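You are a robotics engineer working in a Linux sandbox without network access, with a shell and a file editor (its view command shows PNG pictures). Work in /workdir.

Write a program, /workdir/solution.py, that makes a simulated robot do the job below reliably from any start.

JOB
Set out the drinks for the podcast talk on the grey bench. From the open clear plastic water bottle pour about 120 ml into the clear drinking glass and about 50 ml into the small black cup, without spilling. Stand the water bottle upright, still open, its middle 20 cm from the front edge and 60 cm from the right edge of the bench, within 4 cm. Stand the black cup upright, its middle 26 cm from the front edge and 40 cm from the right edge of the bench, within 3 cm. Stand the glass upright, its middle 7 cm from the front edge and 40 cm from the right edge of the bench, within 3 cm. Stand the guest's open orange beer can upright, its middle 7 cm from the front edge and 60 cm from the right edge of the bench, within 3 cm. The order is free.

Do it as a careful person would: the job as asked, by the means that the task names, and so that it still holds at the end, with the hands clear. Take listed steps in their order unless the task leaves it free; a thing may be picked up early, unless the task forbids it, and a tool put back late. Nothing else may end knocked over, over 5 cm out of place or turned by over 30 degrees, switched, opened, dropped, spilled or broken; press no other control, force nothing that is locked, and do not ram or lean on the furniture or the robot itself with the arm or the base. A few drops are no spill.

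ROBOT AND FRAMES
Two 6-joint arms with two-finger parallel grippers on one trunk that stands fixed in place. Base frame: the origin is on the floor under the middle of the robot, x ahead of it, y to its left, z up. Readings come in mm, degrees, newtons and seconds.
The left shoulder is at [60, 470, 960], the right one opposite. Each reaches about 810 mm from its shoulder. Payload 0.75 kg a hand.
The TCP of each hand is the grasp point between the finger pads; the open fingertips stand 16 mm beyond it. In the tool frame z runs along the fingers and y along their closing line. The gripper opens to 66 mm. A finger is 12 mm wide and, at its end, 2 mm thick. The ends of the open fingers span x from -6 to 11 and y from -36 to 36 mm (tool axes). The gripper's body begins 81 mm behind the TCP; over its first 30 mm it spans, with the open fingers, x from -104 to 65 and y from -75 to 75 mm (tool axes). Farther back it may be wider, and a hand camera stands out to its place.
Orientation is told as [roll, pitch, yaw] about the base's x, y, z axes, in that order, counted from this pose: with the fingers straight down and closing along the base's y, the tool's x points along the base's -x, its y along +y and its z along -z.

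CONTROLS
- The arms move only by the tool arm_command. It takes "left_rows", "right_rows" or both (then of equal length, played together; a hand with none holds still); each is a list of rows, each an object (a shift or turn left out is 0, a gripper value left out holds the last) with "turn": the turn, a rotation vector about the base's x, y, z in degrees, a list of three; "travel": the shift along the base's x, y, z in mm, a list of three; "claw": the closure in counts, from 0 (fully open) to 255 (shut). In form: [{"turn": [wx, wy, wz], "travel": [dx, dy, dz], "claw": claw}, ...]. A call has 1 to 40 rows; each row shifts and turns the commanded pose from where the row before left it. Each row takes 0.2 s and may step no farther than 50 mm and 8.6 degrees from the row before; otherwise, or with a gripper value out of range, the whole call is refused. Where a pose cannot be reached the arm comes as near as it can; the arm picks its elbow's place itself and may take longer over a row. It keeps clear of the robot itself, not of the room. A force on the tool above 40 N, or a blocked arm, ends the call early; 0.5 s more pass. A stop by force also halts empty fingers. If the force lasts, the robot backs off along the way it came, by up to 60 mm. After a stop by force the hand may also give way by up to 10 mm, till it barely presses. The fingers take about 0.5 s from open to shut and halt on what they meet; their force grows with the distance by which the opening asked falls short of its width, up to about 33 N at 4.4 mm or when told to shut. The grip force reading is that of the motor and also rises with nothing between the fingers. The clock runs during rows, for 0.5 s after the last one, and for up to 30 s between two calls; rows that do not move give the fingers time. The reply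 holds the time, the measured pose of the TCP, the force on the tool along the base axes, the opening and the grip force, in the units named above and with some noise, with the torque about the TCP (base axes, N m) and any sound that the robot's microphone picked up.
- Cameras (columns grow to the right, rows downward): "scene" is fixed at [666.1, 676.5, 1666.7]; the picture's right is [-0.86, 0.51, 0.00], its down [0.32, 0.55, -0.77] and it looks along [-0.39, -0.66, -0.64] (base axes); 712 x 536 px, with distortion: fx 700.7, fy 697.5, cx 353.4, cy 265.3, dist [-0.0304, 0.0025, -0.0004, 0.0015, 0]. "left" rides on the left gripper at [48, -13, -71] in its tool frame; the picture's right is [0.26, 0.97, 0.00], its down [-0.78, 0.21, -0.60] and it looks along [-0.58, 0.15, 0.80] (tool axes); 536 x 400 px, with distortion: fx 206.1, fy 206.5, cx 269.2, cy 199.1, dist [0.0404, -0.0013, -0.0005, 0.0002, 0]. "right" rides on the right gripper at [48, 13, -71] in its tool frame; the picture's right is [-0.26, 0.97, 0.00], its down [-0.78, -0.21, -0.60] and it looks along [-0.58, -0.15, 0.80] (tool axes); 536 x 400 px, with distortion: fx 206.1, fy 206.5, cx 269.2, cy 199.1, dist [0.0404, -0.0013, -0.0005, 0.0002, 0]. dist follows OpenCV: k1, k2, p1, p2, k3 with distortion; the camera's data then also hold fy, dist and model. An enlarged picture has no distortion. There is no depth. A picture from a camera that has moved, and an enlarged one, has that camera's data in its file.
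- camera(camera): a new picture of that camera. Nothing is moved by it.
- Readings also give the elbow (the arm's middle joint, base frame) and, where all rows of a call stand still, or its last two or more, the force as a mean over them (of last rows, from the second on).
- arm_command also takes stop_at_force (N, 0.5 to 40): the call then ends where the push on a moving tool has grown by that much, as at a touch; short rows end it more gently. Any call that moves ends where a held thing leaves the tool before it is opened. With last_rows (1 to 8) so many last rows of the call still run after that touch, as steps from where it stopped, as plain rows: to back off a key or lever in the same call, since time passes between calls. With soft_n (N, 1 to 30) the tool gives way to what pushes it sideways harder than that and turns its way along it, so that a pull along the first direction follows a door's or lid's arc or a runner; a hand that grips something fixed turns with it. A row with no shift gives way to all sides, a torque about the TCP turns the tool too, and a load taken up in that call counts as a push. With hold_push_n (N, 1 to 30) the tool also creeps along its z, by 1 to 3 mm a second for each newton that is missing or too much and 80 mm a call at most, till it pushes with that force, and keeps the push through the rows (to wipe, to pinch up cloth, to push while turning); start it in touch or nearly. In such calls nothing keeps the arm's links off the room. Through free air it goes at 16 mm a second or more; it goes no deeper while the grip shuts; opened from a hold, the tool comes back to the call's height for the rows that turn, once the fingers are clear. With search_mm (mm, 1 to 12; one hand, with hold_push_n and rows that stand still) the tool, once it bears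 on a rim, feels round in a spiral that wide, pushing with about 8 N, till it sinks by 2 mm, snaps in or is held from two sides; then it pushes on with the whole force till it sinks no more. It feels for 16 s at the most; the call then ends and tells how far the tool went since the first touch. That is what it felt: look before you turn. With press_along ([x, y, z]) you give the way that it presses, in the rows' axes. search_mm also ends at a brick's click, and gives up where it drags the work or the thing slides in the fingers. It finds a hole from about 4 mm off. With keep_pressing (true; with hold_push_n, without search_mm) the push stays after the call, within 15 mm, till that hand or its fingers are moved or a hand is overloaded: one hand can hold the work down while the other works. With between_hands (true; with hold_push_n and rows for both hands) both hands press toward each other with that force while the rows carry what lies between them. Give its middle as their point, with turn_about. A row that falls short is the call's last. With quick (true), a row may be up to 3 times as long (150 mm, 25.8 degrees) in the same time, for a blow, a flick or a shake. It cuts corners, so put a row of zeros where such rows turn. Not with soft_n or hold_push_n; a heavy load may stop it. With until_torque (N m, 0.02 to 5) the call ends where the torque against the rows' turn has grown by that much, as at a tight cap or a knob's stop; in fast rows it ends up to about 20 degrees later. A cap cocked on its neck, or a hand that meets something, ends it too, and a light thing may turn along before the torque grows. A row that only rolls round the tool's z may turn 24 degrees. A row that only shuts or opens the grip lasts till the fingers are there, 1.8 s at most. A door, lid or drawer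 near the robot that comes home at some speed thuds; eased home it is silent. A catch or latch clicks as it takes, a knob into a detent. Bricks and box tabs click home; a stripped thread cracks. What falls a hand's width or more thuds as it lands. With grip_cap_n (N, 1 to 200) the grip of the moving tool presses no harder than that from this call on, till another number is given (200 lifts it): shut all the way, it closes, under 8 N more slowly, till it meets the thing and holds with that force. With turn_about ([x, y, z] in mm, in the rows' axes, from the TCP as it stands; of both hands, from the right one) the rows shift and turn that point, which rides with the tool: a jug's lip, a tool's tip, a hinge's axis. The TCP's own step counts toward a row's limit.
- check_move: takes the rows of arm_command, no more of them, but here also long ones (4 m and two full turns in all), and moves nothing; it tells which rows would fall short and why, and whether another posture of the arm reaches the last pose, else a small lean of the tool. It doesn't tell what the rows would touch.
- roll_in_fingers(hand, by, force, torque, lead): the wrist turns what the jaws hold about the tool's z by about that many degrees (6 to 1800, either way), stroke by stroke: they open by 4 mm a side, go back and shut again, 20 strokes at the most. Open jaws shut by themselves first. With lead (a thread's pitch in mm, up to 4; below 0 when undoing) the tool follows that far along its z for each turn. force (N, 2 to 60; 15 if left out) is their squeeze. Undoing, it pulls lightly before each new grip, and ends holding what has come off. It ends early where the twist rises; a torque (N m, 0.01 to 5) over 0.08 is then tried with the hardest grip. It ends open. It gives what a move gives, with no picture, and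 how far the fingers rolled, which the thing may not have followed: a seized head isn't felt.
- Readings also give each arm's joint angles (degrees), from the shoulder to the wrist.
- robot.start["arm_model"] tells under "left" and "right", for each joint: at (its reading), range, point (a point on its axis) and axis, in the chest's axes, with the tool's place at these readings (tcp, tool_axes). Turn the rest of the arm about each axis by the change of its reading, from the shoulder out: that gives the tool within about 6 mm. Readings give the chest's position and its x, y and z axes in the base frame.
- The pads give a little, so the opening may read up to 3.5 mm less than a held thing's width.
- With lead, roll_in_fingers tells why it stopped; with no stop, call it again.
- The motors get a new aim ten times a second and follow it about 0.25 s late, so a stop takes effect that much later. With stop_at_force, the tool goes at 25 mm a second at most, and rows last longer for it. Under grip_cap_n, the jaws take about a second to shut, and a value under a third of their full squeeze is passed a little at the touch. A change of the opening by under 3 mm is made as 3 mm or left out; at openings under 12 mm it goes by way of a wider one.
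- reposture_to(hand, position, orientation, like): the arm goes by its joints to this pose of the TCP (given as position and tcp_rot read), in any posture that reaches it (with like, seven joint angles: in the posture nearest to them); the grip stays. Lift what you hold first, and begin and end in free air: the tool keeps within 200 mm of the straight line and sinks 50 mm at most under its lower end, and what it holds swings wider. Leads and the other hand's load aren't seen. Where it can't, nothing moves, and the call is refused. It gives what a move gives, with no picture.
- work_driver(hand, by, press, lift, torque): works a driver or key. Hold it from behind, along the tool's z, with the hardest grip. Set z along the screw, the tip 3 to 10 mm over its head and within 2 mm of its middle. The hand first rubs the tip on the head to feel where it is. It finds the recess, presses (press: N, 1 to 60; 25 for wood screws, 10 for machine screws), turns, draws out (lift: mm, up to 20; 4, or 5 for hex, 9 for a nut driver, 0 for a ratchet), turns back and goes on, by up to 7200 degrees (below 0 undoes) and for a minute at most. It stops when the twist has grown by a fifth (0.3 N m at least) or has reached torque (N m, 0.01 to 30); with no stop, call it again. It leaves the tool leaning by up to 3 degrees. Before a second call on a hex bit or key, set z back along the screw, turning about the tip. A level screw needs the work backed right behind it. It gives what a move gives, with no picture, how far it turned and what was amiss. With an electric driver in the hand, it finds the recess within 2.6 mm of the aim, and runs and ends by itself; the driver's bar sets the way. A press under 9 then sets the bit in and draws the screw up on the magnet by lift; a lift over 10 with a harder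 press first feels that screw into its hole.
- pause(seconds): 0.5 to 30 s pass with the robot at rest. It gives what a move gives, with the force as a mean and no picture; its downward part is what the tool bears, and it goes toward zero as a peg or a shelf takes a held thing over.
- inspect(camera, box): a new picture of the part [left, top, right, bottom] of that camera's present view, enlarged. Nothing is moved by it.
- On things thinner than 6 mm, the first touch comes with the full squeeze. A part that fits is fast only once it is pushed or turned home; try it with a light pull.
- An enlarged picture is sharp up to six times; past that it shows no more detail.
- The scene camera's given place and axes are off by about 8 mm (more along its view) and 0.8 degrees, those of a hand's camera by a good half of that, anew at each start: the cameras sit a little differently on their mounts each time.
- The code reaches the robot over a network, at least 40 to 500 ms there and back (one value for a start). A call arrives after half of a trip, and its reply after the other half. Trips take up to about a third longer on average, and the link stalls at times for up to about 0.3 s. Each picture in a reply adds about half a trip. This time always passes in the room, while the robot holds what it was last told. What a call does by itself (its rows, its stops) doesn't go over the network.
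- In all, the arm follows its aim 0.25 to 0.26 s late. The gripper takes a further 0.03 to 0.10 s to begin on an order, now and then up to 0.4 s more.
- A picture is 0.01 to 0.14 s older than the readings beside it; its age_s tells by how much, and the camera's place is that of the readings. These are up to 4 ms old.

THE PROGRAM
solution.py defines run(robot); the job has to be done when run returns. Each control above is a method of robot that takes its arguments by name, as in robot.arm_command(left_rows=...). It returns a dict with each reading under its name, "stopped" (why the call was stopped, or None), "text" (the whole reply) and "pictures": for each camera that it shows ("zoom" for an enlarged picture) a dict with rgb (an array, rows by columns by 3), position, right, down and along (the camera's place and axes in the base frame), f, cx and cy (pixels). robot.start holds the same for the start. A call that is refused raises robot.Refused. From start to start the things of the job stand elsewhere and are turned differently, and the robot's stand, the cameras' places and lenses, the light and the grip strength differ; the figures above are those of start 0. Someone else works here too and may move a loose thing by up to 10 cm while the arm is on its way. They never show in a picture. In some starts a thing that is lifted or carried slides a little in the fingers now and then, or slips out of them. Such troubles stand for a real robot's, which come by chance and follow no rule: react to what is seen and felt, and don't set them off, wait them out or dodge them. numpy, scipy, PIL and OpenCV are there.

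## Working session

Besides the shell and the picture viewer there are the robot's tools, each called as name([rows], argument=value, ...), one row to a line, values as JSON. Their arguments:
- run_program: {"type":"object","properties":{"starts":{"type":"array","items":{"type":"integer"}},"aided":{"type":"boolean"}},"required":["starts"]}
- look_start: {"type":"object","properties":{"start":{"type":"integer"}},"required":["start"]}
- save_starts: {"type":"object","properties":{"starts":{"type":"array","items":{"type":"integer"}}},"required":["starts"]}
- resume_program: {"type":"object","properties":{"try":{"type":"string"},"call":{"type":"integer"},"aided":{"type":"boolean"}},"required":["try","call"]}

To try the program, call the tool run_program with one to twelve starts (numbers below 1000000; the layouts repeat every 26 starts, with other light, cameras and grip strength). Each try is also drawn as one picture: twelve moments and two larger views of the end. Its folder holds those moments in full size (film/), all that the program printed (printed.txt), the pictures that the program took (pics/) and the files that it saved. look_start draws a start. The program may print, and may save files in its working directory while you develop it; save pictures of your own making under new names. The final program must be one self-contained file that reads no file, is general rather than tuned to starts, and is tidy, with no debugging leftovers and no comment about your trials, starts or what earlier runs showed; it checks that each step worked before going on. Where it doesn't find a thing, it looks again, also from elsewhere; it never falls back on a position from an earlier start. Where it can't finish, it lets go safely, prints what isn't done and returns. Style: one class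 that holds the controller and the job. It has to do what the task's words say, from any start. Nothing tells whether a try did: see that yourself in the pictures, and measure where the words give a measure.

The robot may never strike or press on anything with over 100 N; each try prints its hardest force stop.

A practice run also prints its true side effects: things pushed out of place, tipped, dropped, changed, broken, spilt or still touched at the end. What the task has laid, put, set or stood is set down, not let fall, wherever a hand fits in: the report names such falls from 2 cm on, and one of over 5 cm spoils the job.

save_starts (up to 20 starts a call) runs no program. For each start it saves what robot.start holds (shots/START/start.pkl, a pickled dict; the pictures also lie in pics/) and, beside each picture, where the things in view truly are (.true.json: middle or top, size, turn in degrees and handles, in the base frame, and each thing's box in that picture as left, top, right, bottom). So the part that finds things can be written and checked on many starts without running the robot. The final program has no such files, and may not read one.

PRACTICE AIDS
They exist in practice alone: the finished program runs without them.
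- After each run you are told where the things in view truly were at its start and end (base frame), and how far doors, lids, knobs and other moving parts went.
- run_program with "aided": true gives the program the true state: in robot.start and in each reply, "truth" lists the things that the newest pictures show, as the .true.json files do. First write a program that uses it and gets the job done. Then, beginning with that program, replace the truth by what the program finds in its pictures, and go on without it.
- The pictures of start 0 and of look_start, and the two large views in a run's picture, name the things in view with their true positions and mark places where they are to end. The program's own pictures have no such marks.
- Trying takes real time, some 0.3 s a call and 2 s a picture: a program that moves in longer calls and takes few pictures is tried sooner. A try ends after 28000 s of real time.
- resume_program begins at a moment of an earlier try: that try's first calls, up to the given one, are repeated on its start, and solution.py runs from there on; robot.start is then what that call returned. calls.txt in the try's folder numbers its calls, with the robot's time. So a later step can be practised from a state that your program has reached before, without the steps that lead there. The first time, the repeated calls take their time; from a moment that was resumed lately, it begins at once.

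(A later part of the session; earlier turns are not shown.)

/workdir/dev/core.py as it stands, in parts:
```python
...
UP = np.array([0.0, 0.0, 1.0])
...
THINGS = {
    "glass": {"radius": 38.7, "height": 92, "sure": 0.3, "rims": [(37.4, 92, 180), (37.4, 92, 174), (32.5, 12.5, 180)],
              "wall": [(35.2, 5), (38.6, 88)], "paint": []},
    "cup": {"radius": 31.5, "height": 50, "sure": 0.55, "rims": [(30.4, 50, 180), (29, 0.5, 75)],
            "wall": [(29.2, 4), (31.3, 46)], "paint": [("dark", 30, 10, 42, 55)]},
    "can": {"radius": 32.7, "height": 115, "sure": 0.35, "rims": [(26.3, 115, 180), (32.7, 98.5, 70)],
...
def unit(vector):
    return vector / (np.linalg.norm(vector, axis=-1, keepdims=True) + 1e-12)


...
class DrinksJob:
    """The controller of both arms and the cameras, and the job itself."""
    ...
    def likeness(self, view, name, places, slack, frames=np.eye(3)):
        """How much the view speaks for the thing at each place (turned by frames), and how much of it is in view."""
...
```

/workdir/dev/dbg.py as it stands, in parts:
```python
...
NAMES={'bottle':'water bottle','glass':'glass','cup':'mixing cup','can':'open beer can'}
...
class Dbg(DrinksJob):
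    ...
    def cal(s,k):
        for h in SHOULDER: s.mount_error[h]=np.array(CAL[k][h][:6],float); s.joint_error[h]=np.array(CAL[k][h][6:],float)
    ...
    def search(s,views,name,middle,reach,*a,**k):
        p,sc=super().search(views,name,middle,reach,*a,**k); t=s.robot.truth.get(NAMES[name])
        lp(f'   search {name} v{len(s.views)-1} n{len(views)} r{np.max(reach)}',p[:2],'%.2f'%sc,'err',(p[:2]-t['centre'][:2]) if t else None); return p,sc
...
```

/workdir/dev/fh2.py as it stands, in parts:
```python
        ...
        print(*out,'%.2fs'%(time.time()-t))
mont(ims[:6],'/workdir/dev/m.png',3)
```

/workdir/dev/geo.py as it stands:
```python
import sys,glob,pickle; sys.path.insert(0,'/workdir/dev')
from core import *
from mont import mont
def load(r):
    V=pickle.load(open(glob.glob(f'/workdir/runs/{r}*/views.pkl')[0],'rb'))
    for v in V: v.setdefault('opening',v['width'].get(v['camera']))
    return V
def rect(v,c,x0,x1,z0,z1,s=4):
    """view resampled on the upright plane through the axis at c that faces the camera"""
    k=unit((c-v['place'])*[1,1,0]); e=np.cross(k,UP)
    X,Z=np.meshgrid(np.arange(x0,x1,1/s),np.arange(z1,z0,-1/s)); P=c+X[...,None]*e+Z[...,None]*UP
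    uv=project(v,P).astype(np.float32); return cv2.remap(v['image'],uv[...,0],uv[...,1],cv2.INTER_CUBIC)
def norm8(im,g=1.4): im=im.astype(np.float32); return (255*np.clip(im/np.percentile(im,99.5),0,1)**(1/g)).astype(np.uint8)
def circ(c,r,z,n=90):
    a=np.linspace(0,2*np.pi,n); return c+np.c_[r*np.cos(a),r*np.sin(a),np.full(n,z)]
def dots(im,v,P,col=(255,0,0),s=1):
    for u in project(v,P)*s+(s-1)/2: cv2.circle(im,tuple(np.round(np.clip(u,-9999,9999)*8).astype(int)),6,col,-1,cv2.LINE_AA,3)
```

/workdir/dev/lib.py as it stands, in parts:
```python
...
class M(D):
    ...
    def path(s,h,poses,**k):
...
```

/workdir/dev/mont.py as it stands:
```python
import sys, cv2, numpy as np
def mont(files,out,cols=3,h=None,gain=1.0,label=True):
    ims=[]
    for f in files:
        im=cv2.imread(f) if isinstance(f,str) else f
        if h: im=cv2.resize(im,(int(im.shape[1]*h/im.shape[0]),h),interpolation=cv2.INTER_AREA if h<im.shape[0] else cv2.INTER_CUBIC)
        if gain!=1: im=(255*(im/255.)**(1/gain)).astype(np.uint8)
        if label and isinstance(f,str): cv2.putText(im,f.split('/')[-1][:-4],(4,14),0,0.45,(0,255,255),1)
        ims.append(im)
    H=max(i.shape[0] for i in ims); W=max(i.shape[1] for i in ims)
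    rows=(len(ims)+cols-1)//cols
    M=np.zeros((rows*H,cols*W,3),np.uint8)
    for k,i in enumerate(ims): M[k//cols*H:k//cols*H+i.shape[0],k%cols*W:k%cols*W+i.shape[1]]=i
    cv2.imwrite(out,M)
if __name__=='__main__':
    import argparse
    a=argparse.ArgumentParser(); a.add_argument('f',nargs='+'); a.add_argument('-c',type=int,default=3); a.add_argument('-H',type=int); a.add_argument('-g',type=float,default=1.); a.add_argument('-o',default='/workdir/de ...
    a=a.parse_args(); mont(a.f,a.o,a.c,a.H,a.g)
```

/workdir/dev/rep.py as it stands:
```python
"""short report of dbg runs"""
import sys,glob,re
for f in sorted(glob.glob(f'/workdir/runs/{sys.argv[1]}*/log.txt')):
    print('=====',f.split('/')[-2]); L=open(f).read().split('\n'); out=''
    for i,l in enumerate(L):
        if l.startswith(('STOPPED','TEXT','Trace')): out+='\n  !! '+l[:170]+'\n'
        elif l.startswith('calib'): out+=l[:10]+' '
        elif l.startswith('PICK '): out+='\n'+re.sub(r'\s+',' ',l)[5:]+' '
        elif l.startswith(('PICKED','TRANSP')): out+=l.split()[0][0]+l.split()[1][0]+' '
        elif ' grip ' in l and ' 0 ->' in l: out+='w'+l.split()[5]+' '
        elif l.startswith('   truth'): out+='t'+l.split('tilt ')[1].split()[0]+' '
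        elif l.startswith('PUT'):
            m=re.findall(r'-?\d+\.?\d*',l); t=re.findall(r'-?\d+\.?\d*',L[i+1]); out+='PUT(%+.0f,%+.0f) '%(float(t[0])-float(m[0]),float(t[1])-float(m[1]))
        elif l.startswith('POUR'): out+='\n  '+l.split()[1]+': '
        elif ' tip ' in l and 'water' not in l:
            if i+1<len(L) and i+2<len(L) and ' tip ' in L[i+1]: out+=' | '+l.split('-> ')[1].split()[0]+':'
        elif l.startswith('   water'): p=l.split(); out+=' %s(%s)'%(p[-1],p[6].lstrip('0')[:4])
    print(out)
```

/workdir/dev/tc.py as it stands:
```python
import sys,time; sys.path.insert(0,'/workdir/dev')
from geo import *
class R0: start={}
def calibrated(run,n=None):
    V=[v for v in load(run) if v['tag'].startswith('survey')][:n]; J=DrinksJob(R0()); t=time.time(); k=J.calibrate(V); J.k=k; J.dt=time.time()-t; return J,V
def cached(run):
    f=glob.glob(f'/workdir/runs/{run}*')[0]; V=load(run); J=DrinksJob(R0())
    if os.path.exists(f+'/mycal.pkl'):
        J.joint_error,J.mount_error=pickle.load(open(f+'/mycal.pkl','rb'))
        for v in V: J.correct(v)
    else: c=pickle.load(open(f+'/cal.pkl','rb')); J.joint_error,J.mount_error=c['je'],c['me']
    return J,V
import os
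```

```bash
cd /workdir; python3 dev/rep.py 036; grep -vE "repost" runs/036_start58/log.txt | cut -c1-170 | sed -n 1,75p
```

```text
===== 036_start53
calib 1025 
glass [ 0. -37.4 84. ] dip 60.0 az 20.86 w5.4 PT t3 TT t4 PUT(+4,-3) t0 
cup [ 0. 30.4 42. ] dip 60.0 az 47.94 w4.9 PT t2 TT t6 PUT(-0,+4) t0 
bottle [ 3. 0. 90.] dip 10.0 az 26.24 w58.3 PT t1 TT t0 
  glass:  29(.005) | 66.6: 28(.005) | 75.0: 28(.005) | 79.2: 28(.006) | 82.0: 27(.005) | 84.1: 12(.006) | 86.4:TT t4 PUT(-2,+3) t0 
bottle [ 3. 0. 90.] dip 10.0 az 26.26 PF t0 
bottle [ 3. 0. 90.] dip 10.0 az 26.27 PF t0 
bottle [ 3. 0. 90.] dip 10.0 az 26.27 w59.8 PT t1 TT t1 
  glass:  34(.016) | 85.5: 41(.022) 40(.023) | 86.1: 45(.024) 45(.021) | 88.5: 83(.019) 82(.025) | 89.2: 109(.032) 108(.028) | 89.3: 123(.025) 123(.033)TT t2 
  cup:  7(.077) | 89.3: 11(.872) 11(.900) | 90.3: 19(1.03) 22(.993) 22(1.02) | 91.9: 40(1.02) 39(1.06) | 91.9: 47(.997) 48(.961)TT t2 PUT(+4,+3) t0 
can [ 0. 0. 85.] dip 45.0 az -37.89 w64.1 PT t1 TT t1 PUT(+0,-3) t0 
===== 036_start57
calib 1097 
cup [ 0. -30.4 42. ] dip 60.0 az 35.8 w5.3 PT t1 TT t2 PUT(+7,-0) t0 
glass [ 0. -37.4 84. ] dip 60.0 az 30.93 w5.3 PT t2 TT t3 PUT(+5,+2) t0 
cup [ 0. 30.4 42. ] dip 60.0 az 4.05 w5.3 PT t1 TT t1 PUT(+2,+2) t0 
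bottle [ 3. 0. 90.] dip 10.0 az 18.14 PF t0 
bottle [ 3. 0. 90.] dip 10.0 az 18.12 PF t0 
bottle [ 3. 0. 90.] dip 10.0 az 18.09 w57.8 PT t0 TT t0 
  glass:  42(.005) | 66.7: 33(.005) | 75.5: 161(.003) | 79.1: 40(.004) | 81.6: 11(.024) 11(.026) | 83.5: 36(.020) 35(.024) | 85.0: 64(.042) 64(.038) | 86.1: 93(.050) 95(.042) | 86.7: 112(.051) 111(.060) | 86.6: 115(.049) 114(.053) | 86.9: 119(.061) 121(.062)TT t1 
  cup:  2(1.05) | 87.5: 31(.905) 31(.923) | 87.9: 46(1.01) 45(1.02) | 88.1: 51(1.08) 50(1.03)TT t3 PUT(+2,-1) t0 
can [ 0. 0. 85.] dip 45.0 az -43.1 w62.7 PT t1 TT t1 PUT(+8,+4) t0 
===== 036_start58
calib 1065 
glass [ 0. -37.4 84. ] dip 60.0 az 25.04 PF t0 
cup [ 0. -30.4 42. ] dip 60.0 az 31.83 w4.3 PT t3 TT t3 PUT(+3,-2) t0 
===== 036_start59
calib 1148 
cup [ 0. -30.4 42. ] dip 60.0 az 29.0 w4.8 PT t5 TT t9 PUT(+7,+4) t0 
glass [ 0. -37.4 84. ] dip 60.0 az 22.36 w4.6 PT t2 TT t2 PUT(+6,+1) t0 
cup [ 0. 30.4 42. ] dip 60.0 az 5.06 w5.1 PT t1 TT t2 PUT(+2,+7) t0 
bottle [ 3. 0. 90.] dip 10.0 az 18.06 w59.3 PT t0 
  !! STOPPED 135 stopped in row 5 (right hand): the force on the tool passed its limit at 40 N (the readings are from after the stop); the commanded pose is now the measured o
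TF t2 TT t1 PUT(+10,+7) t0 
bottle [ 3. 0. 90.] dip 10.0 az 25.71 w57.7 PT t0 TT t2 
  glass:  126(.006) | 66.5: 19(.006) | 74.9: 12(.004) | 78.8: 4(.036) 5(.032) | 81.1: 49(.044) 48(.049) | 82.2: 79(.059) 79(.063) | 83.7: 108(.059) 106(.064) | 83.8: 120(.056) 118(.058)PUT(-1,-7) t2 
bottle [ 3. 0. 90.] dip 10.0 az 29.64 PF t2 
bottle [ 3. 0. 90.] dip 10.0 az 28.89 PF t2 
bottle [ 3. 0. 90.] dip 10.0 az 29.13 PF t2 
bottle [ 3. 0. 90.] dip 10.0 az 28.98 w59.6 PT t4 TT t4 
  cup:  3(.344) | 83.7: 29(1.07) 29(1.08) | 83.7: 40(1.12) 40(1.11) | 84.0: 47(1.09) 46(1.14)TF t4 PUT(+13,+8) t2 
bottle [ 3. 0. 90.] dip 10.0 az -4.75 PF t2 
bottle [ 3. 0. 90.] dip 10.0 az -4.75 PF t2 
bottle [ 3. 0. 90.] dip 10.0 az -4.75 PF t2 
bottle [ 3. 0. 90.] dip 10.0 az -4.71 PF t2 
bottle [ 3. 0. 90.] dip 10.0 az -4.73 PF t2 
bottle [ 3. 0. 90.] dip 10.0 az -4.75 PF t2 
bottle [ 3. 0. 90.] dip 10.0 az -4.78 PF t2 
bottle [ 3. 0. 90.] dip 10.0 az -4.75 PF t2 
bottle [ 3. 0. 90.] dip 10.0 az -4.75 PF t2 
bottle [ 3. 0. 90.] dip 10.0 az -4.77 PF t2 
bottle [ 3. 0. 90.] dip 10.0 az -4.73 PF t2 
bottle [ 3. 0. 90.] dip 10.0 az -4.81 PF t2 
bottle [ 3. 0. 90.] dip 10.0 az -4.75 PF t2 
bottle [ 3. 0. 90.] dip 10.0 az -4.75 PF t2 
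bottle [ 3. 0. 90.] dip 10.0 az -4.77 PF t2 
bottle [ 3. 0. 90.] dip 10.0 az -4.75 PF t2 
bottle [ 3. 0. 90.] dip 10.0 az -4.73 PF t2 
bottle [ 3. 0. 90.] dip 10.0 az -4.7 PF t2 
bottle [ 3. 0. 90.] dip 10.0 az -4.75 PF t2 
bottle [ 3. 0. 90.] dip 10.0 az -4.73 PF t2 
bottle [ 3. 0. 90.] dip 10.0 az -4.75 PF t2 
bottle [ 3. 0. 90.] dip 10.0 az -4.75 PF t2 
bottle [ 3. 0. 90.] dip 10.0 az -4.73 PF t2 
bottle [ 3. 0. 90.] dip 10.0 az -4.73 PF t2 
bottle [ 3. 0. 90.] dip 10.0 az -4.75 PF t2 
bottle [ 3. 0. 90.] dip 10.0 az -4.75 PF t2 
bottle [ 3. 0. 90.] dip 10.0 az -4.77 PF t2 
bottle [ 3. 0. 90.] dip 10.0 az -4.77 PF t2 
bottle [ 3. 0. 90.] dip 10.0 az -4.75 PF t2 
bottle [ 3. 0. 90.] dip 10.0 az -4.75 PF t2 
calib 1065 {'left': array([ 0.4, -0. ,  0.1, -0.9,  1.1,  1.6]), 'right': array([-1.1,  0.2, -0.3,  2.8,  1.3, -2.7])} {'left': array([  2. ,  -1.8, -10.2,   0.4,   0.5, 
bench [ 236. -647.  915.] [ 240. -650.]
   search can v17 n18 r400 [338.6 143.2] 0.76 err [-3.4  1.2]
   search cup v17 n18 r400 [ 414.4 -250.6] 1.03 err [-3.6  0.4]
   search bottle v17 n18 r400 [568.4 -98.4] 0.59 err [-3.6  0.6]
   search glass v17 n18 r400 [ 547.  -242.8] 0.50 err [-4.   1.2]
   search can v20 n3 r8 [338.  142.6] 0.96 err [-4.   0.6]
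   search cup v20 n3 r8 [ 413.8 -250.2] 1.04 err [-4.2  0.8]
   search bottle v20 n3 r8 [567. -98.] 0.63 err [-5.  1.]
   search glass v20 n3 r8 [ 546. -243.] 0.58 err [-5.  1.]
PICK glass [  0.  -37.4  84. ] dip 60.0 az 25.04
   search can v23 n3 r8 [338.  142.6] 0.92 err [-4.   0.6]
   search cup v23 n3 r8 [ 413.6 -250.2] 1.02 err [-4.4  0.8]
   search bottle v23 n3 r8 [568.2 -98.2] 0.66 err [-3.8  0.8]
   search glass v23 n3 r8 [ 546.8 -242.8] 0.63 err [-4.2  1.2]
#48 t73.8 move r 1 [ 527.9 -292.8 1079. ] miss [-1.4  0.6 -1.5] [ 0.   0.3 -0. ] q [20.  8. 82.  3. 61. -6.] w 66.1 F6
   search glass v24 n1 r28 [ 548.  -243.2] 0.64 err [-3.   0.8]
WATCH 15 glass [ 1.2 -0.4  0. ]
#50 t75.8 move r 1 [ 563.8 -277.1 1031. ] miss [-0.3  0.2 -2. ] [-0.2  0.3  0.1] q [20. 16. 79.  3. 55. -6.] w 30.1 F16
   search glass v25 n1 r28 [ 532.8 -214. ] 0.15 err [-88.2  18. ]
WATCH 11 glass None
#52 t77.0 move r 1 [ 563.8 -277.1 1031. ] miss [ 0.6 -0.4  1.2] [ 0.2 -0.   0. ] q [20. 16. 78.  3. 56. -6.] w 30.1 F12
#53 t78.7 move r 1 [ 530.2 -292.8 1079.2] miss [ 0.6  0.2 -0.5] [-0.3 -0.2 -0.1] q [20.  9. 80.  3. 61. -6.] w 30.1 F18
#54 t80.3 move r 1 [ 478.6 -316.9 1184.1] miss [-0.9  0.3 -0.4] [0.1 0.  0.3] q [19.  1. 70.  4. 79. -7.] w 66.1 F8
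PICKED False
   truth glass [621.0, -232.0, 961.0] tilt 0 yaw 179.0 [915.0, 1007.0]
   search can v28 n3 r8 [338.2 142.6] 0.95 err [-3.8  0.6]
   search cup v28 n3 r8 [ 413.8 -250.4] 1.02 err [-4.2  0.6]
   search bottle v28 n3 r8 [567. -98.] 0.62 err [-5.  1.]
   search glass v28 n3 r8 [ 538.6 -254. ] 0.11 err [-82.4 -22. ]
   search glass v28 n3 r130 [ 615.  -230.8] 0.48 err [-6.   1.2]
PICK cup [  0.  -30.4  42. ] dip 60.0 az 31.83
   search can v31 n3 r8 [338.  142.8] 0.90 err [-4.   0.8]
   search cup v31 n3 r8 [ 414.2 -250. ] 1.00 err [-3.8  1. ]
   search bottle v31 n3 r8 [567.  -97.8] 0.59 err [-5.   1.2]
   search glass v31 n3 r8 [ 615.8 -230.8] 0.43 err [-5.2  1.2]
#65 t89.6 move r 1 [ 398. -296. 1037.] miss [-0.3  0.1  1.5] [ 0.2 -0.4 -0.1] q [ 26. -14. 115.   4.  49.  -8.] w 66.1 F5
   search cup v32 n1 r28 [ 414.6 -250.2] 0.87 err [-3.4  0.8]
WATCH 15 cup [ 0.4 -0.2  0. ]
#67 t91.6 move r 1 [ 430.6 -276.   989. ] miss [ 0.7  0.6 -0.1] [-0.1  0.1 -0.1] q [ 26.  -4. 114.   4.  40.  -8.] w 30.1 F12
   search cup v33 n1 r28 [ 416.2 -249.2] 0.78 err [-1.8  1.8]
WATCH 11 cup [1.6 1.  0. ]
#69 t94.0 move r 1 [ 430.6 -276.   957. ] miss [ 1.3 -0.2  1.1] [ 0.   0.1 -0.1] q [ 26.  -2. 118.   5.  35.  -9.] w 30.1 F6
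#70 grip r 0 -> 4.3 32.6 [ 432.5 -275.7  957.4]
#71 t97.5 move r 1 [ 430.6 -276.   990.1] miss [-0.   0.6  0.1] [0.3 0.4 0.1] q [ 26.  -4. 114.   5.  41.  -9.] w 4.3 F10
PICKED True
   truth cup [417.0, -253.0, 974.0] tilt 3 yaw -93.0 [947.0, 1001.0]
#73 t100.3 move r 1 [ 509.8 -274.1  990.1] miss [ 1.1 -0.4 -0.4] [0. 0. 0.] q [22.  9. 98.  3. 44. -6.] w 4.3 F8
TRANSPORTED True [ 496. -247.  915.]
   truth cup [499.0, -251.0, 973.0] tilt 3 yaw -98.0 [946.0, 1000.0]
#74 t102.0 move r 1 [ 510.9 -274.5  970.1] miss [0.9 0.4 0.2] [ 0.1 -0.2  0. ] q [ 23.  10. 100.   4.  40.  -7.] w 4.3 F7
#75 t103.8 move r 1 [ 510.9 -274.5  955.1] miss [1.1 0.8 2.5] [ 0.3 -0.2 -0.1] q [ 22.  11. 102.   4.  38.  -7.] w 4.3 F11
#76 grip r 30 -> 30.2 0.0 [ 512.3 -274.1  957.7]
#77 t108.0 move r 1 [ 512.3 -274.1  989.7] miss [ 0.1 -0.2 -1.2] [ 0.1  0.  -0.2] q [23.  9. 98.  3. 43. -6.] w 30.2 F9
#78 t109.7 move r 1 [ 478.4 -291.1 1037.3] miss [0.2 0.4 1.3] [ 0.3 -0.   0.2] q [ 22.  -0. 100.   4.  50.  -7.] w 30.2 F15
#79 t111.4 move r 1 [ 426.3 -317.3 1141.5] miss [-0.4 -0.4  1.5] [ 0.4 -0.2  0.2] q [ 21. -12.  92.   3.  69.  -6.] w 66.1 F8
PUT cup [ 497.  -247.4  915. ]
   truth cup [500.0, -249.0, 940.0] tilt 0 yaw -100.0 [915.0, 965.0]
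   search can v36 n3 r8 [338.2 142.6] 0.94 err [-3.8  0.6]
   search bottle v36 n3 r8 [567. -98.] 0.61 err [-5.  1.]
   search glass v36 n3 r8 [ 615.2 -231.4] 0.48 err [-5.8  0.6]
   search cup v36 n3 r8 [ 496.2 -248. ] 1.04 err [-3.8  1. ]
   search can v39 n3 r8 [338.2 142.6] 0.95 err [-3.8  0.6]
   search bottle v39 n3 r8 [567. -98.] 0.62 err [-5.  1.]
   search glass v39 n3 r8 [ 614.8 -231.2] 0.49 err [-6.2  0.8]
   search cup v39 n3 r8 [ 496.  -247.8] 1.04 err [-4.   1.2]
   search can v42 n3 r8 [338.2 142.6] 0.95 err [-3.8  0.6]
   search bottle v42 n3 r8 [567. -98.] 0.62 err [-5.  1.]
   search glass v42 n3 r8 [ 615.2 -231. ] 0.48 err [-5.8  1. ]
   search cup v42 n3 r8 [ 496.  -247.8] 1.03 err [-4.   1.2]
   search can v45 n3 r8 [338.2 142.6] 0.95 err [-3.8  0.6]
   search bottle v45 n3 r8 [567. -98.] 0.62 err [-5.  1.]
   search glass v45 n3 r8 [ 615.2 -230.2] 0.48 err [-5.8  1.8]
   search cup v45 n3 r8 [ 495.8 -248. ] 1.03 err [-4.2  1. ]
```

```bash
cd /workdir; for r in 53 57 59; do echo == $r; grep -B1 -E "^WATCH" runs/036_start$r/log.txt | grep -A1 "search bottle" | grep -v "^--" | cut -c1-120 | paste - - | head -22; done; grep -B12 -A6 -m1 "PUT bottle" runs/036_start53/log.txt | cut -c1-170
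```

```text
== 53
   search bottle v40 n1 r28 [540.2 -46.2] 0.37 err [-3.8  0.8]	WATCH 15 bottle [-6.4 -1.6  0. ]
   search bottle v41 n1 r28 [537.8 -47.4] 0.34 err [-6.2 -0.4]	WATCH 11 bottle [-2.4 -1.2  0. ]
   search bottle v68 n1 r28 [510.1 -88.9] 0.32 err [21.1  5.1]	WATCH 15 bottle None
   search bottle v75 n1 r28 [508.9 -89.1] 0.31 err [19.9  4.9]	WATCH 15 bottle None
   search bottle v82 n1 r28 [478.1 -95.3] 0.34 err [-10.9  -1.3]	WATCH 15 bottle [-13.8  -3.    0. ]
   search bottle v83 n1 r28 [483.3 -94.3] 0.37 err [-5.7 -0.3]	WATCH 11 bottle [5.2 1.  0. ]
== 57
   search bottle v48 n1 r28 [538.2 -32.4] 0.34 err [12.2  6.6]	WATCH 15 bottle None
   search bottle v55 n1 r28 [538.6 -32.6] 0.34 err [12.6  6.4]	WATCH 15 bottle None
   search bottle v62 n1 r28 [517.4 -42. ] 0.39 err [-8.6 -3. ]	WATCH 15 bottle [2. 0. 0.]
   search bottle v63 n1 r28 [515.8 -43.2] 0.43 err [-10.2  -4.2]	WATCH 11 bottle [-1.6 -1.2  0. ]
== 59
   search bottle v48 n1 r28 [631. -95.] 0.37 err [-9. -6.]	WATCH 15 bottle [-4.  -0.2  0. ]
   search bottle v49 n1 r28 [633.  -94.6] 0.39 err [-7.  -5.6]	WATCH 11 bottle [2.  0.4 0. ]
   search bottle v56 n1 r28 [542.3 -52. ] 0.41 err [-6.7 -5. ]	WATCH 15 bottle [-2.4  6.4  0. ]
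   search bottle v57 n1 r28 [540.3 -53.4] 0.36 err [-8.7 -6.4]	WATCH 11 bottle [-2.  -1.4  0. ]
   search bottle v92 n1 r28 [ 481.7 -362.8] 0.38 err [-20.3 -12.8]	WATCH 15 bottle None
   search bottle v99 n1 r28 [ 481.7 -363.4] 0.39 err [-20.3 -13.4]	WATCH 15 bottle None
   search bottle v106 n1 r28 [ 511.5 -355.4] 0.29 err [ 9.5 -5.4]	WATCH 15 bottle None
   search bottle v113 n1 r28 [ 482.3 -363.4] 0.34 err [-19.7 -13.4]	WATCH 15 bottle [-14.4  -0.2   0. ]
   search bottle v114 n1 r28 [ 489.3 -356.2] 0.43 err [-12.7  -6.2]	WATCH 11 bottle [7.  7.2 0. ]
   search bottle v135 n1 r28 [ 649.3 -355.1] 0.38 err [-20.7  -1.1]	WATCH 15 bottle None
   search bottle v142 n1 r28 [ 651.7 -355.5] 0.38 err [-18.3  -1.5]	WATCH 15 bottle None
   search bottle v149 n1 r28 [ 648.7 -355.1] 0.36 err [-21.3  -1.1]	WATCH 15 bottle None
   search bottle v156 n1 r28 [ 650.1 -355.3] 0.42 err [-19.9  -1.3]	WATCH 15 bottle None
   search bottle v163 n1 r28 [ 651.5 -355.5] 0.37 err [-18.5  -1.5]	WATCH 15 bottle None
   search bottle v170 n1 r28 [ 650.3 -355.3] 0.35 err [-19.7  -1.3]	WATCH 15 bottle None
   search bottle v177 n1 r28 [ 649.5 -355.5] 0.35 err [-20.5  -1.5]	WATCH 15 bottle None
   search bottle v184 n1 r28 [ 649.3 -355.3] 0.34 err [-20.7  -1.3]	WATCH 15 bottle None
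   search bottle v191 n1 r28 [ 647.1 -354.7] 0.40 err [-22.9  -0.7]	WATCH 15 bottle None
   search bottle v198 n1 r28 [ 649.9 -355.3] 0.36 err [-20.1  -1.3]	WATCH 15 bottle None
   search bottle v208 n1 r28 [ 648.7 -355.1] 0.35 err [-21.3  -1.1]	WATCH 15 bottle None
   search bottle v215 n1 r28 [ 649.1 -355.1] 0.38 err [-20.9  -1.1]	WATCH 15 bottle None
   search bottle v222 n1 r28 [ 648.5 -355.3] 0.43 err [-21.5  -1.3]	WATCH 15 bottle None
   search glass v61 n1 r28 [ 377.3 -317.9] 0.37 err [ 12.3 -15.9]
#163 t257.4 tip glass 0.0 -> -0.0 True lip [-113.5   -0.1  243.6] poured 0 R 0 brink 254 w 57.3
#164 t259.5 repost l [-57. -22.  85.   0.  85.   0.] miss [-0.1  1.6 -0.3 -0.1 -0.1  0.2]
#166 t268.0 move r 1 [ 490.   -97.7 1030.3] miss [ 0.   1.2 -0.5] [0.  0.1 0.3] q [ 49.  15. 109.  46. -32. -37.] w 57.3 F6
TRANSPORTED True [491. -98. 915.]
   truth bottle [485.0, -100.0, 1046.0] tilt 4 yaw -149.0 [938.0, 1155.0]
#167 t269.7 move r 1 [ 489.8  -96.4 1010.3] miss [-0.2  0.5 -0.4] [ 0.3  0.1 -0.2] q [ 49.  17. 110.  43. -34. -33.] w 57.3 F5
#168 t271.4 move r 1 [489.8 -96.4 995.3] miss [ 0.1  1.5 10.9] [ 1.2 -1.   0.1] q [ 49.  18. 111.  40. -36. -29.] w 57.3 F9
#169 grip r 66 -> 66.0 0.1 [ 489.8  -94.9 1006.2]
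#170 t276.8 move r 1 [ 489.8  -94.9 1078.2] miss [-0.7 -0.1 -6. ] [-0.4  0.6  0. ] q [ 49.  11. 106.  54. -28. -47.] w 66.0 F9
#171 t278.9 move r 1 [ 401.2 -138.6 1076.5] miss [-0.8  0.9 -2.5] [-0.2  0.6  0.7] q [ 56.  -4. 126.  57. -35. -46.] w 66.0 F14
#172 t280.6 move r 1 [ 321.4 -177.9 1125.3] miss [-0.6 -0.1 -0.2] [0.2 0.2 0.2] q [ 68. -23. 133.  80. -41. -69.] w 66.0 F13
PUT bottle [490.9 -96.7 915. ]
   truth bottle [489.0, -94.0, 1021.0] tilt 0 yaw -149.0 [915.0, 1128.0]
#173 t281.5 repost l [-57. -22.  85.   0.  85.   0.] miss [ 0.   1.1  0.2 -0.1  0.1  0.2]
#174 t284.9 repost r [ 38. -22.  85.   0.  85.   0.] miss [ 0.4 -0.1  1.  -0.  -0.2 -0.1]
   search can v64 n3 r8 [461.4 158. ] 0.95 err [2.4 3. ]
   search glass v64 n3 r8 [ 368.3 -298.9] 0.67 err [3.3 3.1]
   search cup v64 n3 r8 [ 552.5 -293.4] 1.16 err [1.5 1.6]
```

```bash
cd /workdir; cat > dev/wv.py <<'E'
"""views with the true (red) and found (cyan) outline: wv.py run:idx,idx ... name"""
import sys; sys.path.insert(0,'/workdir/dev')
from geo import *
name=sys.argv[-1]; ims=[]
class R0: start={}
for a in sys.argv[1:-1]:
    r,ix=a.split(':'); V=load(r); c=pickle.load(open(glob.glob(f'/workdir/runs/{r}*/cal.pkl')[0],'rb')); J=DrinksJob(R0()); J.joint_error,J.mount_error=c['je'],c['me']
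    for i in map(int,ix.split(',')):
        v=V[i]; t=np.r_[v['truth'][NAMES[name]]['centre'][:2],915]; p,s=J.search([v],name,t,28,slack=.4); im=norm8(v['image'])[...,::-1].copy()
        for q,col in((t,(0,0,255)),(p,(255,255,0))):
            for rr,z,_ in THINGS[name]['rims']: dots(im,v,circ(q,rr,z,40),col)
        cv2.putText(im,f"{r[-2:]}:{i} {s:.2f} {(p-t)[:2].round()}",(4,16),0,.55,(0,255,255),1); ims.append(im)
mont(ims,'/workdir/dev/m.png',3 if len(ims)<10 else 4)
E
python3 dev/wv.py 036_start53:68,82,83 036_start57:48,62,63 036_start59:92,114,135 bottle
```

```text
(no output)
```

View /workdir/dev/m.png

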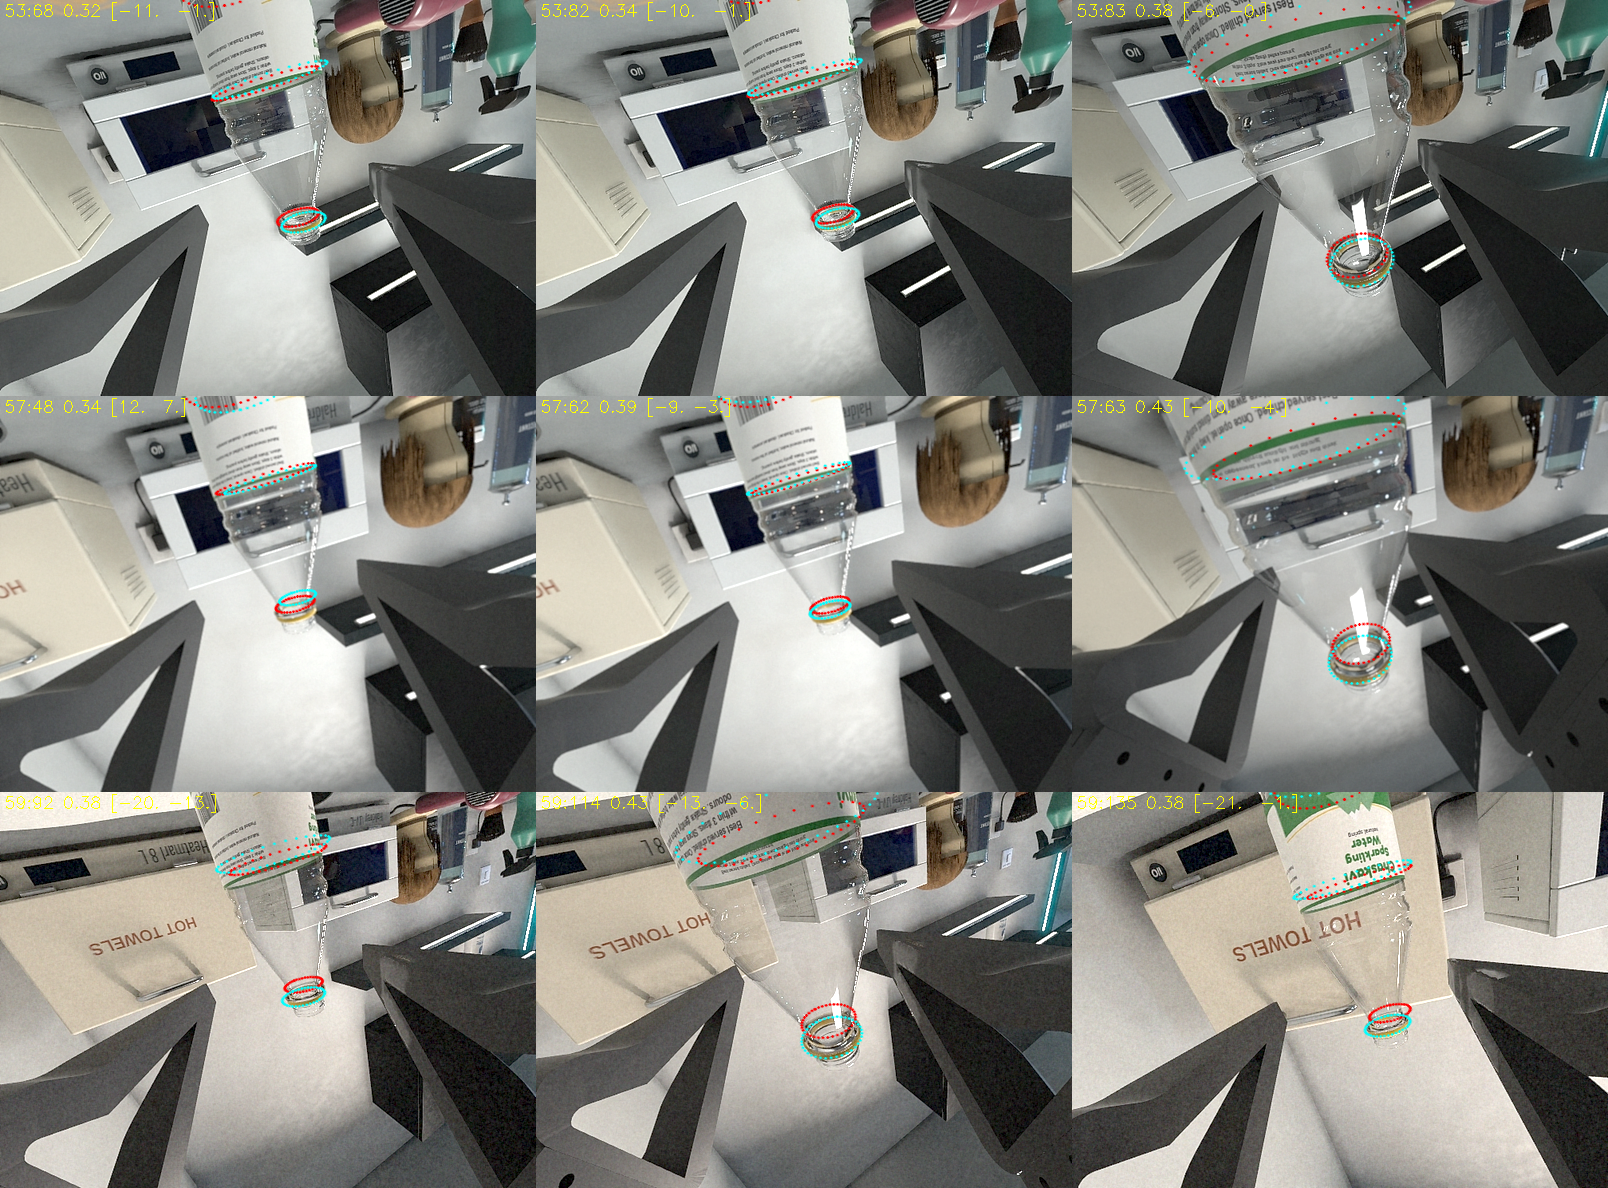

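```bash
cd /workdir; cat > dev/w3.py <<'E'
import sys; sys.path.insert(0,'/workdir/dev')
from geo import *
import time
class R0: start={}
def s3(J,v,name,mid,reach=20):
    best=mid
    for r,rz,step,slack in ((reach,9,2.,1.0),(3,2,.5,.4)):
        g=best+np.stack(np.meshgrid(*[np.arange(-h,h+.01,step) for h in (r,r,rz)]),-1).reshape(-1,3)
        sc,sh=J.likeness(v,name,g,slack); k=(sc-.5*THINGS[name]['sure']*sh).argmax(); best=g[k]
    return best,sc[k]/max(sh[k],.6)
rows={}
for f in sorted(glob.glob('/workdir/runs/03[346]*/views.pkl')):
    try: V=pickle.load(open(f,'rb'))
    except Exception: continue
    c=pickle.load(open(f.replace('views','cal'),'rb')); J=DrinksJob(R0()); J.joint_error,J.mount_error=c['je'],c['me']; n={}
    for i,v in enumerate(V):
        if v['tag'].startswith(('watch15','watch8','watch11')):
            name=v['tag'].split()[1]; key=(name,'near' if '15' in v['tag'] else 'over'); n[key]=n.get(key,0)+1
            if n[key]>(3 if name=='bottle' else 1): continue
            t=np.r_[v['truth'][NAMES[name]]['centre'][:2],915]; p,s=s3(J,v,name,t); p2,s2=J.search([v],name,t,28,slack=.4); d=unit((t-v['place'])*[1,1,0]); e=np.cross(UP,d)
            rows.setdefault(key,[]).append('%s:%d 3D %+.0f %+.0f %+.0f %.2f | 2D %+.0f %+.0f %.2f'%(f.split('/')[-2][-2:],i,(p-t)@d,(p-t)@e,(p-t)[2],s,(p2-t)@d,(p2-t)@e,s2))
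for k in sorted(rows):
    print(k)
    for j in range(0,len(rows[k]),3): print('   ','    '.join(rows[k][j:j+3]))
E
python3 dev/w3.py
```

```text
('bottle', 'near')
    26:40 3D -5 +1 -0 0.60 | 2D -4 +1 0.57    26:48 3D -6 +2 -1 0.61 | 2D -4 +2 0.57    28:40 3D -0 +1 +2 0.65 | 2D -5 +2 0.36
    29:40 3D -6 -1 +2 0.60 | 2D -1 -2 0.50    53:40 3D -5 +2 +3 0.61 | 2D -3 +2 0.37    53:68 3D -2 +1 +4 0.60 | 2D -11 +3 0.32
    53:75 3D -3 +1 +4 0.63 | 2D -11 +3 0.32    57:48 3D -11 -0 +2 0.69 | 2D +13 +3 0.34    57:55 3D -12 -1 +2 0.67 | 2D +14 +3 0.34
    57:62 3D -11 -0 +2 0.62 | 2D -9 -1 0.39    59:48 3D -7 -4 +4 0.59 | 2D -10 -3 0.37    59:56 3D -2 -1 +7 0.48 | 2D -8 -2 0.41
    59:92 3D -11 -5 +6 0.43 | 2D -24 -2 0.38
('bottle', 'over')
    26:41 3D +0 -1 +5 0.44 | 2D -4 +0 0.42    26:49 3D +1 +0 +6 0.46 | 2D -3 +1 0.50    28:41 3D +3 +1 +3 0.63 | 2D +0 +2 0.35
    29:41 3D -3 -1 +2 0.51 | 2D -5 -1 0.38    53:41 3D -0 +2 +8 0.55 | 2D -6 +1 0.34    53:83 3D +2 +0 +9 0.57 | 2D -5 +1 0.38
    57:63 3D -12 -2 -2 0.49 | 2D -11 -2 0.43    59:49 3D -7 -5 +3 0.72 | 2D -8 -4 0.39    59:57 3D -7 -3 +4 0.60 | 2D -10 -3 0.36
    59:114 3D -18 -1 -4 0.43 | 2D -14 -1 0.43
('can', 'near')
    26:111 3D -4 +2 +0 1.02 | 2D -5 +2 1.03    28:101 3D +3 +4 +2 0.99 | 2D +6 +4 0.79    29:100 3D -0 +1 +2 0.92 | 2D +3 +1 0.83
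    53:131 3D +0 +4 +1 0.97 | 2D +2 +4 0.93    57:123 3D -9 -4 +4 1.06 | 2D -2 -3 0.81
('can', 'over')
    26:112 3D -3 +2 +0 0.98 | 2D -2 +3 0.98    28:102 3D +2 +4 +2 0.89 | 2D +6 +2 0.59    29:101 3D +0 +1 +2 0.86 | 2D +2 +1 0.70
    53:132 3D +0 +5 +2 0.68 | 2D +2 +4 0.54    57:124 3D -9 -4 +4 0.88 | 2D -4 -6 0.51
('cup', 'near')
    26:24 3D -4 +3 -0 1.02 | 2D -5 +3 1.02    28:32 3D +4 +1 +2 0.94 | 2D +6 +1 0.86    29:24 3D -5 -0 +2 0.92 | 2D -1 -0 0.85
    53:32 3D -1 +2 +2 1.04 | 2D +2 +1 0.82    57:24 3D -7 +3 +3 0.92 | 2D -3 +3 0.79    58:32 3D -3 +3 +2 0.99 | 2D -2 +3 0.87
    59:24 3D -7 -1 +3 0.82 | 2D -6 -0 0.63
('cup', 'over')
    26:25 3D -3 +2 +0 0.88 | 2D -4 +3 0.84    28:33 3D +3 +1 +3 0.85 | 2D +3 +1 0.72    29:25 3D -3 -1 +2 0.90 | 2D -2 -2 0.74
    53:33 3D -2 +1 +4 0.99 | 2D -0 +1 0.80    57:25 3D -8 +3 +6 0.89 | 2D -6 +4 0.61    58:33 3D -1 +2 +1 0.83 | 2D +0 +3 0.81
    59:25 3D -8 -1 +3 0.73 | 2D -8 -1 0.59
('glass', 'near')
    26:32 3D -5 +2 +0 0.70 | 2D -5 +2 0.70    28:24 3D +1 -1 +5 0.69 | 2D +4 -1 0.50    29:32 3D -6 -1 +4 0.75 | 2D -3 -1 0.54
    53:24 3D -3 +2 +5 0.79 | 2D +1 +1 0.51    57:32 3D -10 +2 +6 0.71 | 2D -7 +3 0.56    58:24 3D -4 +2 +4 0.75 | 2D -2 +2 0.64
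    59:32 3D -10 -2 +4 0.68 | 2D -7 -2 0.50
('glass', 'over')
    26:33 3D -4 +3 -1 0.68 | 2D -4 +1 0.67    28:25 3D +1 -1 +4 0.73 | 2D +4 -1 0.52    29:33 3D -4 -0 +2 0.74 | 2D -3 -1 0.58
    53:25 3D -2 +2 +5 0.79 | 2D +1 +0 0.54    57:33 3D -9 +3 +6 0.65 | 2D -5 +2 0.41    58:25 3D -1 -0 -1 0.64 | 2D -2 +0 0.62
    59:33 3D -11 -2 +4 0.68 | 2D -8 -2 0.50
```

```bash
cd /workdir; grep -n -E "POUR|TRANSP|PUT|STOPPED|bench|PICK " runs/036_start59/log.txt | head -22 | cut -c1-150; awk '/PUT bottle/{c++} c==1' runs/036_start59/log.txt | grep -E "fit| tip " | tail -4 | cut -c1-170; grep -B3 -A3 STOPPED runs/036_start59/log.txt | cut -c1-170;  awk '/POUR cup/{c=1} c==1' runs/036_start59/log.txt | grep -E "fit| tip |move" | head -18 | cut -c1-170; cat dev/tq.py
```

```text
21:bench [ 338. -655.  915.] [ 340. -650.]
32:PICK cup [  0.  -30.4  42. ] dip 60.0 az 29.0
51:TRANSPORTED True [ 488. -165.  915.]
59:PUT cup [ 489.1 -164.6  915. ]
67:PICK glass [  0.  -37.4  84. ] dip 60.0 az 22.36
86:TRANSPORTED True [ 408. -255.  915.]
94:PUT glass [ 407. -254.  915.]
102:PICK cup [ 0.  30.4 42. ] dip 60.0 az 5.06
121:TRANSPORTED True [ 598. -255.  915.]
129:PUT cup [ 599.2 -255.3  915. ]
137:PICK bottle [ 3.  0. 90.] dip 10.0 az 18.06
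156:STOPPED 135 stopped in row 5 (right hand): the force on the tool passed its limit at 40 N (the readings are from after the stop); the commanded po
158:TRANSPORTED False [ 499.8 -343.6  915. ]
161:TRANSPORTED True [538. -55. 915.]
169:PUT bottle [538.7 -54.4 915. ]
177:PICK bottle [ 3.  0. 90.] dip 10.0 az 25.71
197:TRANSPORTED True [ 499.6 -344.8  915. ]
199:POUR glass stance [66.2 70. ] swing 35 vantage [-62.2  24.   71.5 -10.5  23.8  11. ]
259:PUT bottle [ 502.7 -343.4  915. ]
270:PICK bottle [ 3.  0. 90.] dip 10.0 az 29.64
290:PICK bottle [ 3.  0. 90.] dip 10.0 az 28.89
310:PICK bottle [ 3.  0. 90.] dip 10.0 az 29.13
   fit v 83 off [-1.3 -2.4 91.6] lean [0.  9.4 0. ] mid err [ 0.7  3.8 -4.3] tilt 80.3 82
#224 t298.6 tip glass 83.5 -> 83.8 True lip [  3.    0.4 111.4] poured 107 R 265 brink 287 w 55.4
#226 t302.4 tip glass 80.3 -> 80.3 True lip [  2.1  -0.5 116.5] poured 107 R 339 brink 287 w 55.4
#231 t315.3 tip glass 0.0 -> 0.1 True lip [-114.5   -0.2  244.5] poured 119 R 484 brink 273 w 55.2
#134 t168.9 move r 1 [ 633.9  -94.1 1034.6] miss [1.6 1.3 1.9] [ 0.1 -0.3  0.1] q [ 39.  34.  76.  66. -23. -60.] w 59.3 F14
PICKED True
   truth bottle [642.0, -86.0, 1055.0] tilt 0 yaw 174.0 [948.0, 1162.0]
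STOPPED 135 stopped in row 5 (right hand): the force on the tool passed its limit at 40 N (the readings are from after the stop); the commanded pose is now the measured o
#136 t172.1 repost r [ 35.  31.  81.  45. -19. -41.] miss [ 0.1  2.4  0.6  1.3  0.7 -0.8]
TRANSPORTED False [ 499.8 -343.6  915. ]
   truth bottle [645.0, -110.0, 1024.0] tilt 2 yaw 177.0 [916.0, 1132.0]
#302 t403.4 tip cup 0.0 -> -0.1 True lip [-114.7   -0.2  243.7] poured 0 R 0 brink 273 w 59.6
#304 t411.7 tip cup 79.0 -> 78.5 True lip [ 1.4 -0.4 89.8] poured 0 R 372 brink 273 w 59.6
   fit v 118 off [-13.7  -1.5  82.2] lean [-0. -2. -0.] mid err [-5.1 -4.6  1.8] tilt 79.0 83
#308 t415.0 tip cup 83.6 -> 83.7 True lip [ 1.   1.  75.1] poured 0 R 267 brink 303 w 59.6
#310 t418.8 tip cup 80.1 -> 80.2 True lip [ 0.8 -0.4 85.2] poured 0 R 342 brink 303 w 59.6
   fit v 122 off [-13.8  -1.1  82.1] lean [-0.  -2.1 -0. ] mid err [-6.1 -4.8  0.9] tilt 80.4 84
#317 t426.0 tip cup 83.8 -> 83.7 True lip [ 1.5  0.6 74.7] poured 29 R 267 brink 290 w 59.6
#319 t429.9 tip cup 80.2 -> 80.4 True lip [ 1.6  0.4 83.4] poured 29 R 338 brink 290 w 59.3
   fit v 126 off [-13.9  -0.7  82. ] lean [-0.  -1.9 -0. ] mid err [-6.3 -4.4  1.5] tilt 80.5 84
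#326 t437.2 tip cup 83.9 -> 84.0 True lip [ 3.1 -0.4 74. ] poured 40 R 260 brink 274 w 59.3
#328 t441.0 tip cup 80.5 -> 80.6 True lip [ 1.6 -0.8 83.2] poured 40 R 334 brink 274 w 59.3
#333 t453.8 tip cup 0.0 -> -0.5 True lip [-114.7   -0.3  246. ] poured 47 R 0 brink 265 w 59.3
#335 t457.9 move r 1 [ 647.5 -371.9 1009. ] miss [-0.7  0.6  0.6] [ 0.2 -0.1  0. ] q [ -4.  27.  96. -70. -49.  53.] w 59.3 F3
#336 t459.7 move r 1 [ 647.5 -371.9  994. ] miss [0.5 0.4 7.9] [ 0.5 -1.   0.1] q [ -4.  28.  96. -68. -50.  50.] w 59.3 F8
#338 t464.0 move r 1 [ 647.7 -371.9 1070.5] miss [ 0.5 -1.4 -7.5] [-0.2  1.  -0.5] q [ -4.  22.  92. -78. -47.  64.] w 66.0 F9
#339 t466.0 move r 1 [ 573.7 -438.  1066.3] miss [ 1.7 -2.4  0.7] [-0.3  0.3 -0.7] q [-15.  12. 108. -80. -57.  60.] w 66.0 F15
#340 t467.6 move r 1 [ 507.2 -497.5 1112.9] miss [ 1.1 -0.5  0.5] [ 0.2 -0.3 -0.3] q [-28.   1. 113. -88. -68.  67.] w 66.0 F14
#351 t479.6 move r 1 [ 570.4 -352.6 1077.4] miss [ 0.1  0.8 -2.3] [0.6 0.7 0.1] q [ 23.   4. 115.  61. -31. -51.] w 66.0 F12
"""offline planner test on real (n<26) or random layouts, with one thing pushed aside"""
import sys,time,os; sys.path.insert(0,'/workdir/dev')
from tc import *
from tp import world
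class Off(DrinksJob):
    out=''
    def look_round(s): pass
    def look_out(s,*a): pass
    def travel(s,*a): pass
    def dose(s,n,st): s.poured[n]=DRINKS[n]
    def holds(s): return True
    def tip_to(s,*a): return True
    def foot(s): return s.f,s.a
    def pick(s,h,a):
        n=h['name']; s.hold=h; s.f,s.a=s.at.pop(n),a
        s.out+='| %s %s d%d s%+d %d q%d'%(n[:3],h['hand'][0],round(np.degrees(np.arcsin(-h['axes'][2,2]))),np.sign(h['offset'][1]),round(a-bearing(s.f-SHOULDER[h['hand']])),s.carrying(h,s.f+UP*LIFT,a)[0][2])
        if s.poured.get(n): s.out+=' FULL'
        return True
    def transport(s,e,a):
        r=s.route(s.hold,s.f,s.a,e,a)
        if r is None: s.out+=' NOROUTE'; return False
        s.f,s.a=e,a; s.qm=min(q[2] for q in r); return True
    def vantage(s,n,st):
        q=super().vantage(n,st); p,R=forward('left',q); eye=p+R@CAMERA_PLACE['left']-s.at[n]-UP*.8*THINGS[n]['height']
        s.out+=' [%s %d/%d v%d/%d]'%(n[0],round(st[0]-bearing(s.at[n]-SHOULDER['right'])),st[1],np.linalg.norm(eye),round(np.degrees(np.arcsin(unit(eye)[2])))); return q
    def put_down(s):
        n=s.hold['name']; s.out+=' >%s%d q%d '%('' if np.linalg.norm(s.f-s.goal(n))<1 else str((s.f-s.corner)[:2].astype(int)),round(s.a-bearing(s.f-SHOULDER[s.hold['hand']])),s.qm); s.at[n]=s.f+np.r_[s.rng.uniform(-8,8,2),0]; s.hold=None
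BOX={'bottle':(515,625,-65,55),'glass':(435,625,-200,-85),'cup':(315,480,-220,-20),'can':(325,475,95,305)}
OFF=[(0,0)]*4+[(0,-50),(0,-100),(0,-100),(0,-150),(-50,-50),(-50,-50),(-50,-100),(50,-50),(50,-100)]
def make(s):
    rng=np.random.default_rng(s+1000*int(os.environ.get('SEED',0))); J=Off(R0()); J.rng=rng
    if s<26:
        W=world(s); J.corner=W.corner; J.at={n:p+np.r_[rng.uniform(-5,5,2),0] for n,p in W.at.items()}
    else:
        o=OFF[rng.integers(len(OFF))]; J.corner=np.array([290+o[0],-600+o[1],BENCH])
        while True:
            J.at={n:np.array([rng.uniform(*b[:2])+o[0],rng.uniform(*b[2:])+o[1],BENCH]) for n,b in BOX.items()}
            if min(np.linalg.norm(a-b) for a,b in itertools.combinations(J.at.values(),2))>100: break
    if os.environ.get('PUSH'):
        while True:
            n=list(BOX)[rng.integers(4)]; p=J.at[n]+heading(rng.uniform(0,360))*rng.uniform(40,100); r=p-J.corner
            if 40<r[0]<345 and r[1]>365 and not(r[0]>235 and r[1]>780) and min(np.linalg.norm(p-q) for k,q in J.at.items() if k!=n)>100: J.at[n]=p; J.out+='push '+n; break
    return J
if __name__=='__main__':
    for s in eval(sys.argv[1]):
        J=make(s); t=time.time(); start={n:(p-J.corner)[:2].astype(int).tolist() for n,p in J.at.items()}
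        try: J.work()
        except RuntimeError as e: J.out+=' FAIL %s %s'%(e,start)
        print(s,J.corner[:2],J.out,'%.0fs'%(time.time()-t),flush=True)
```

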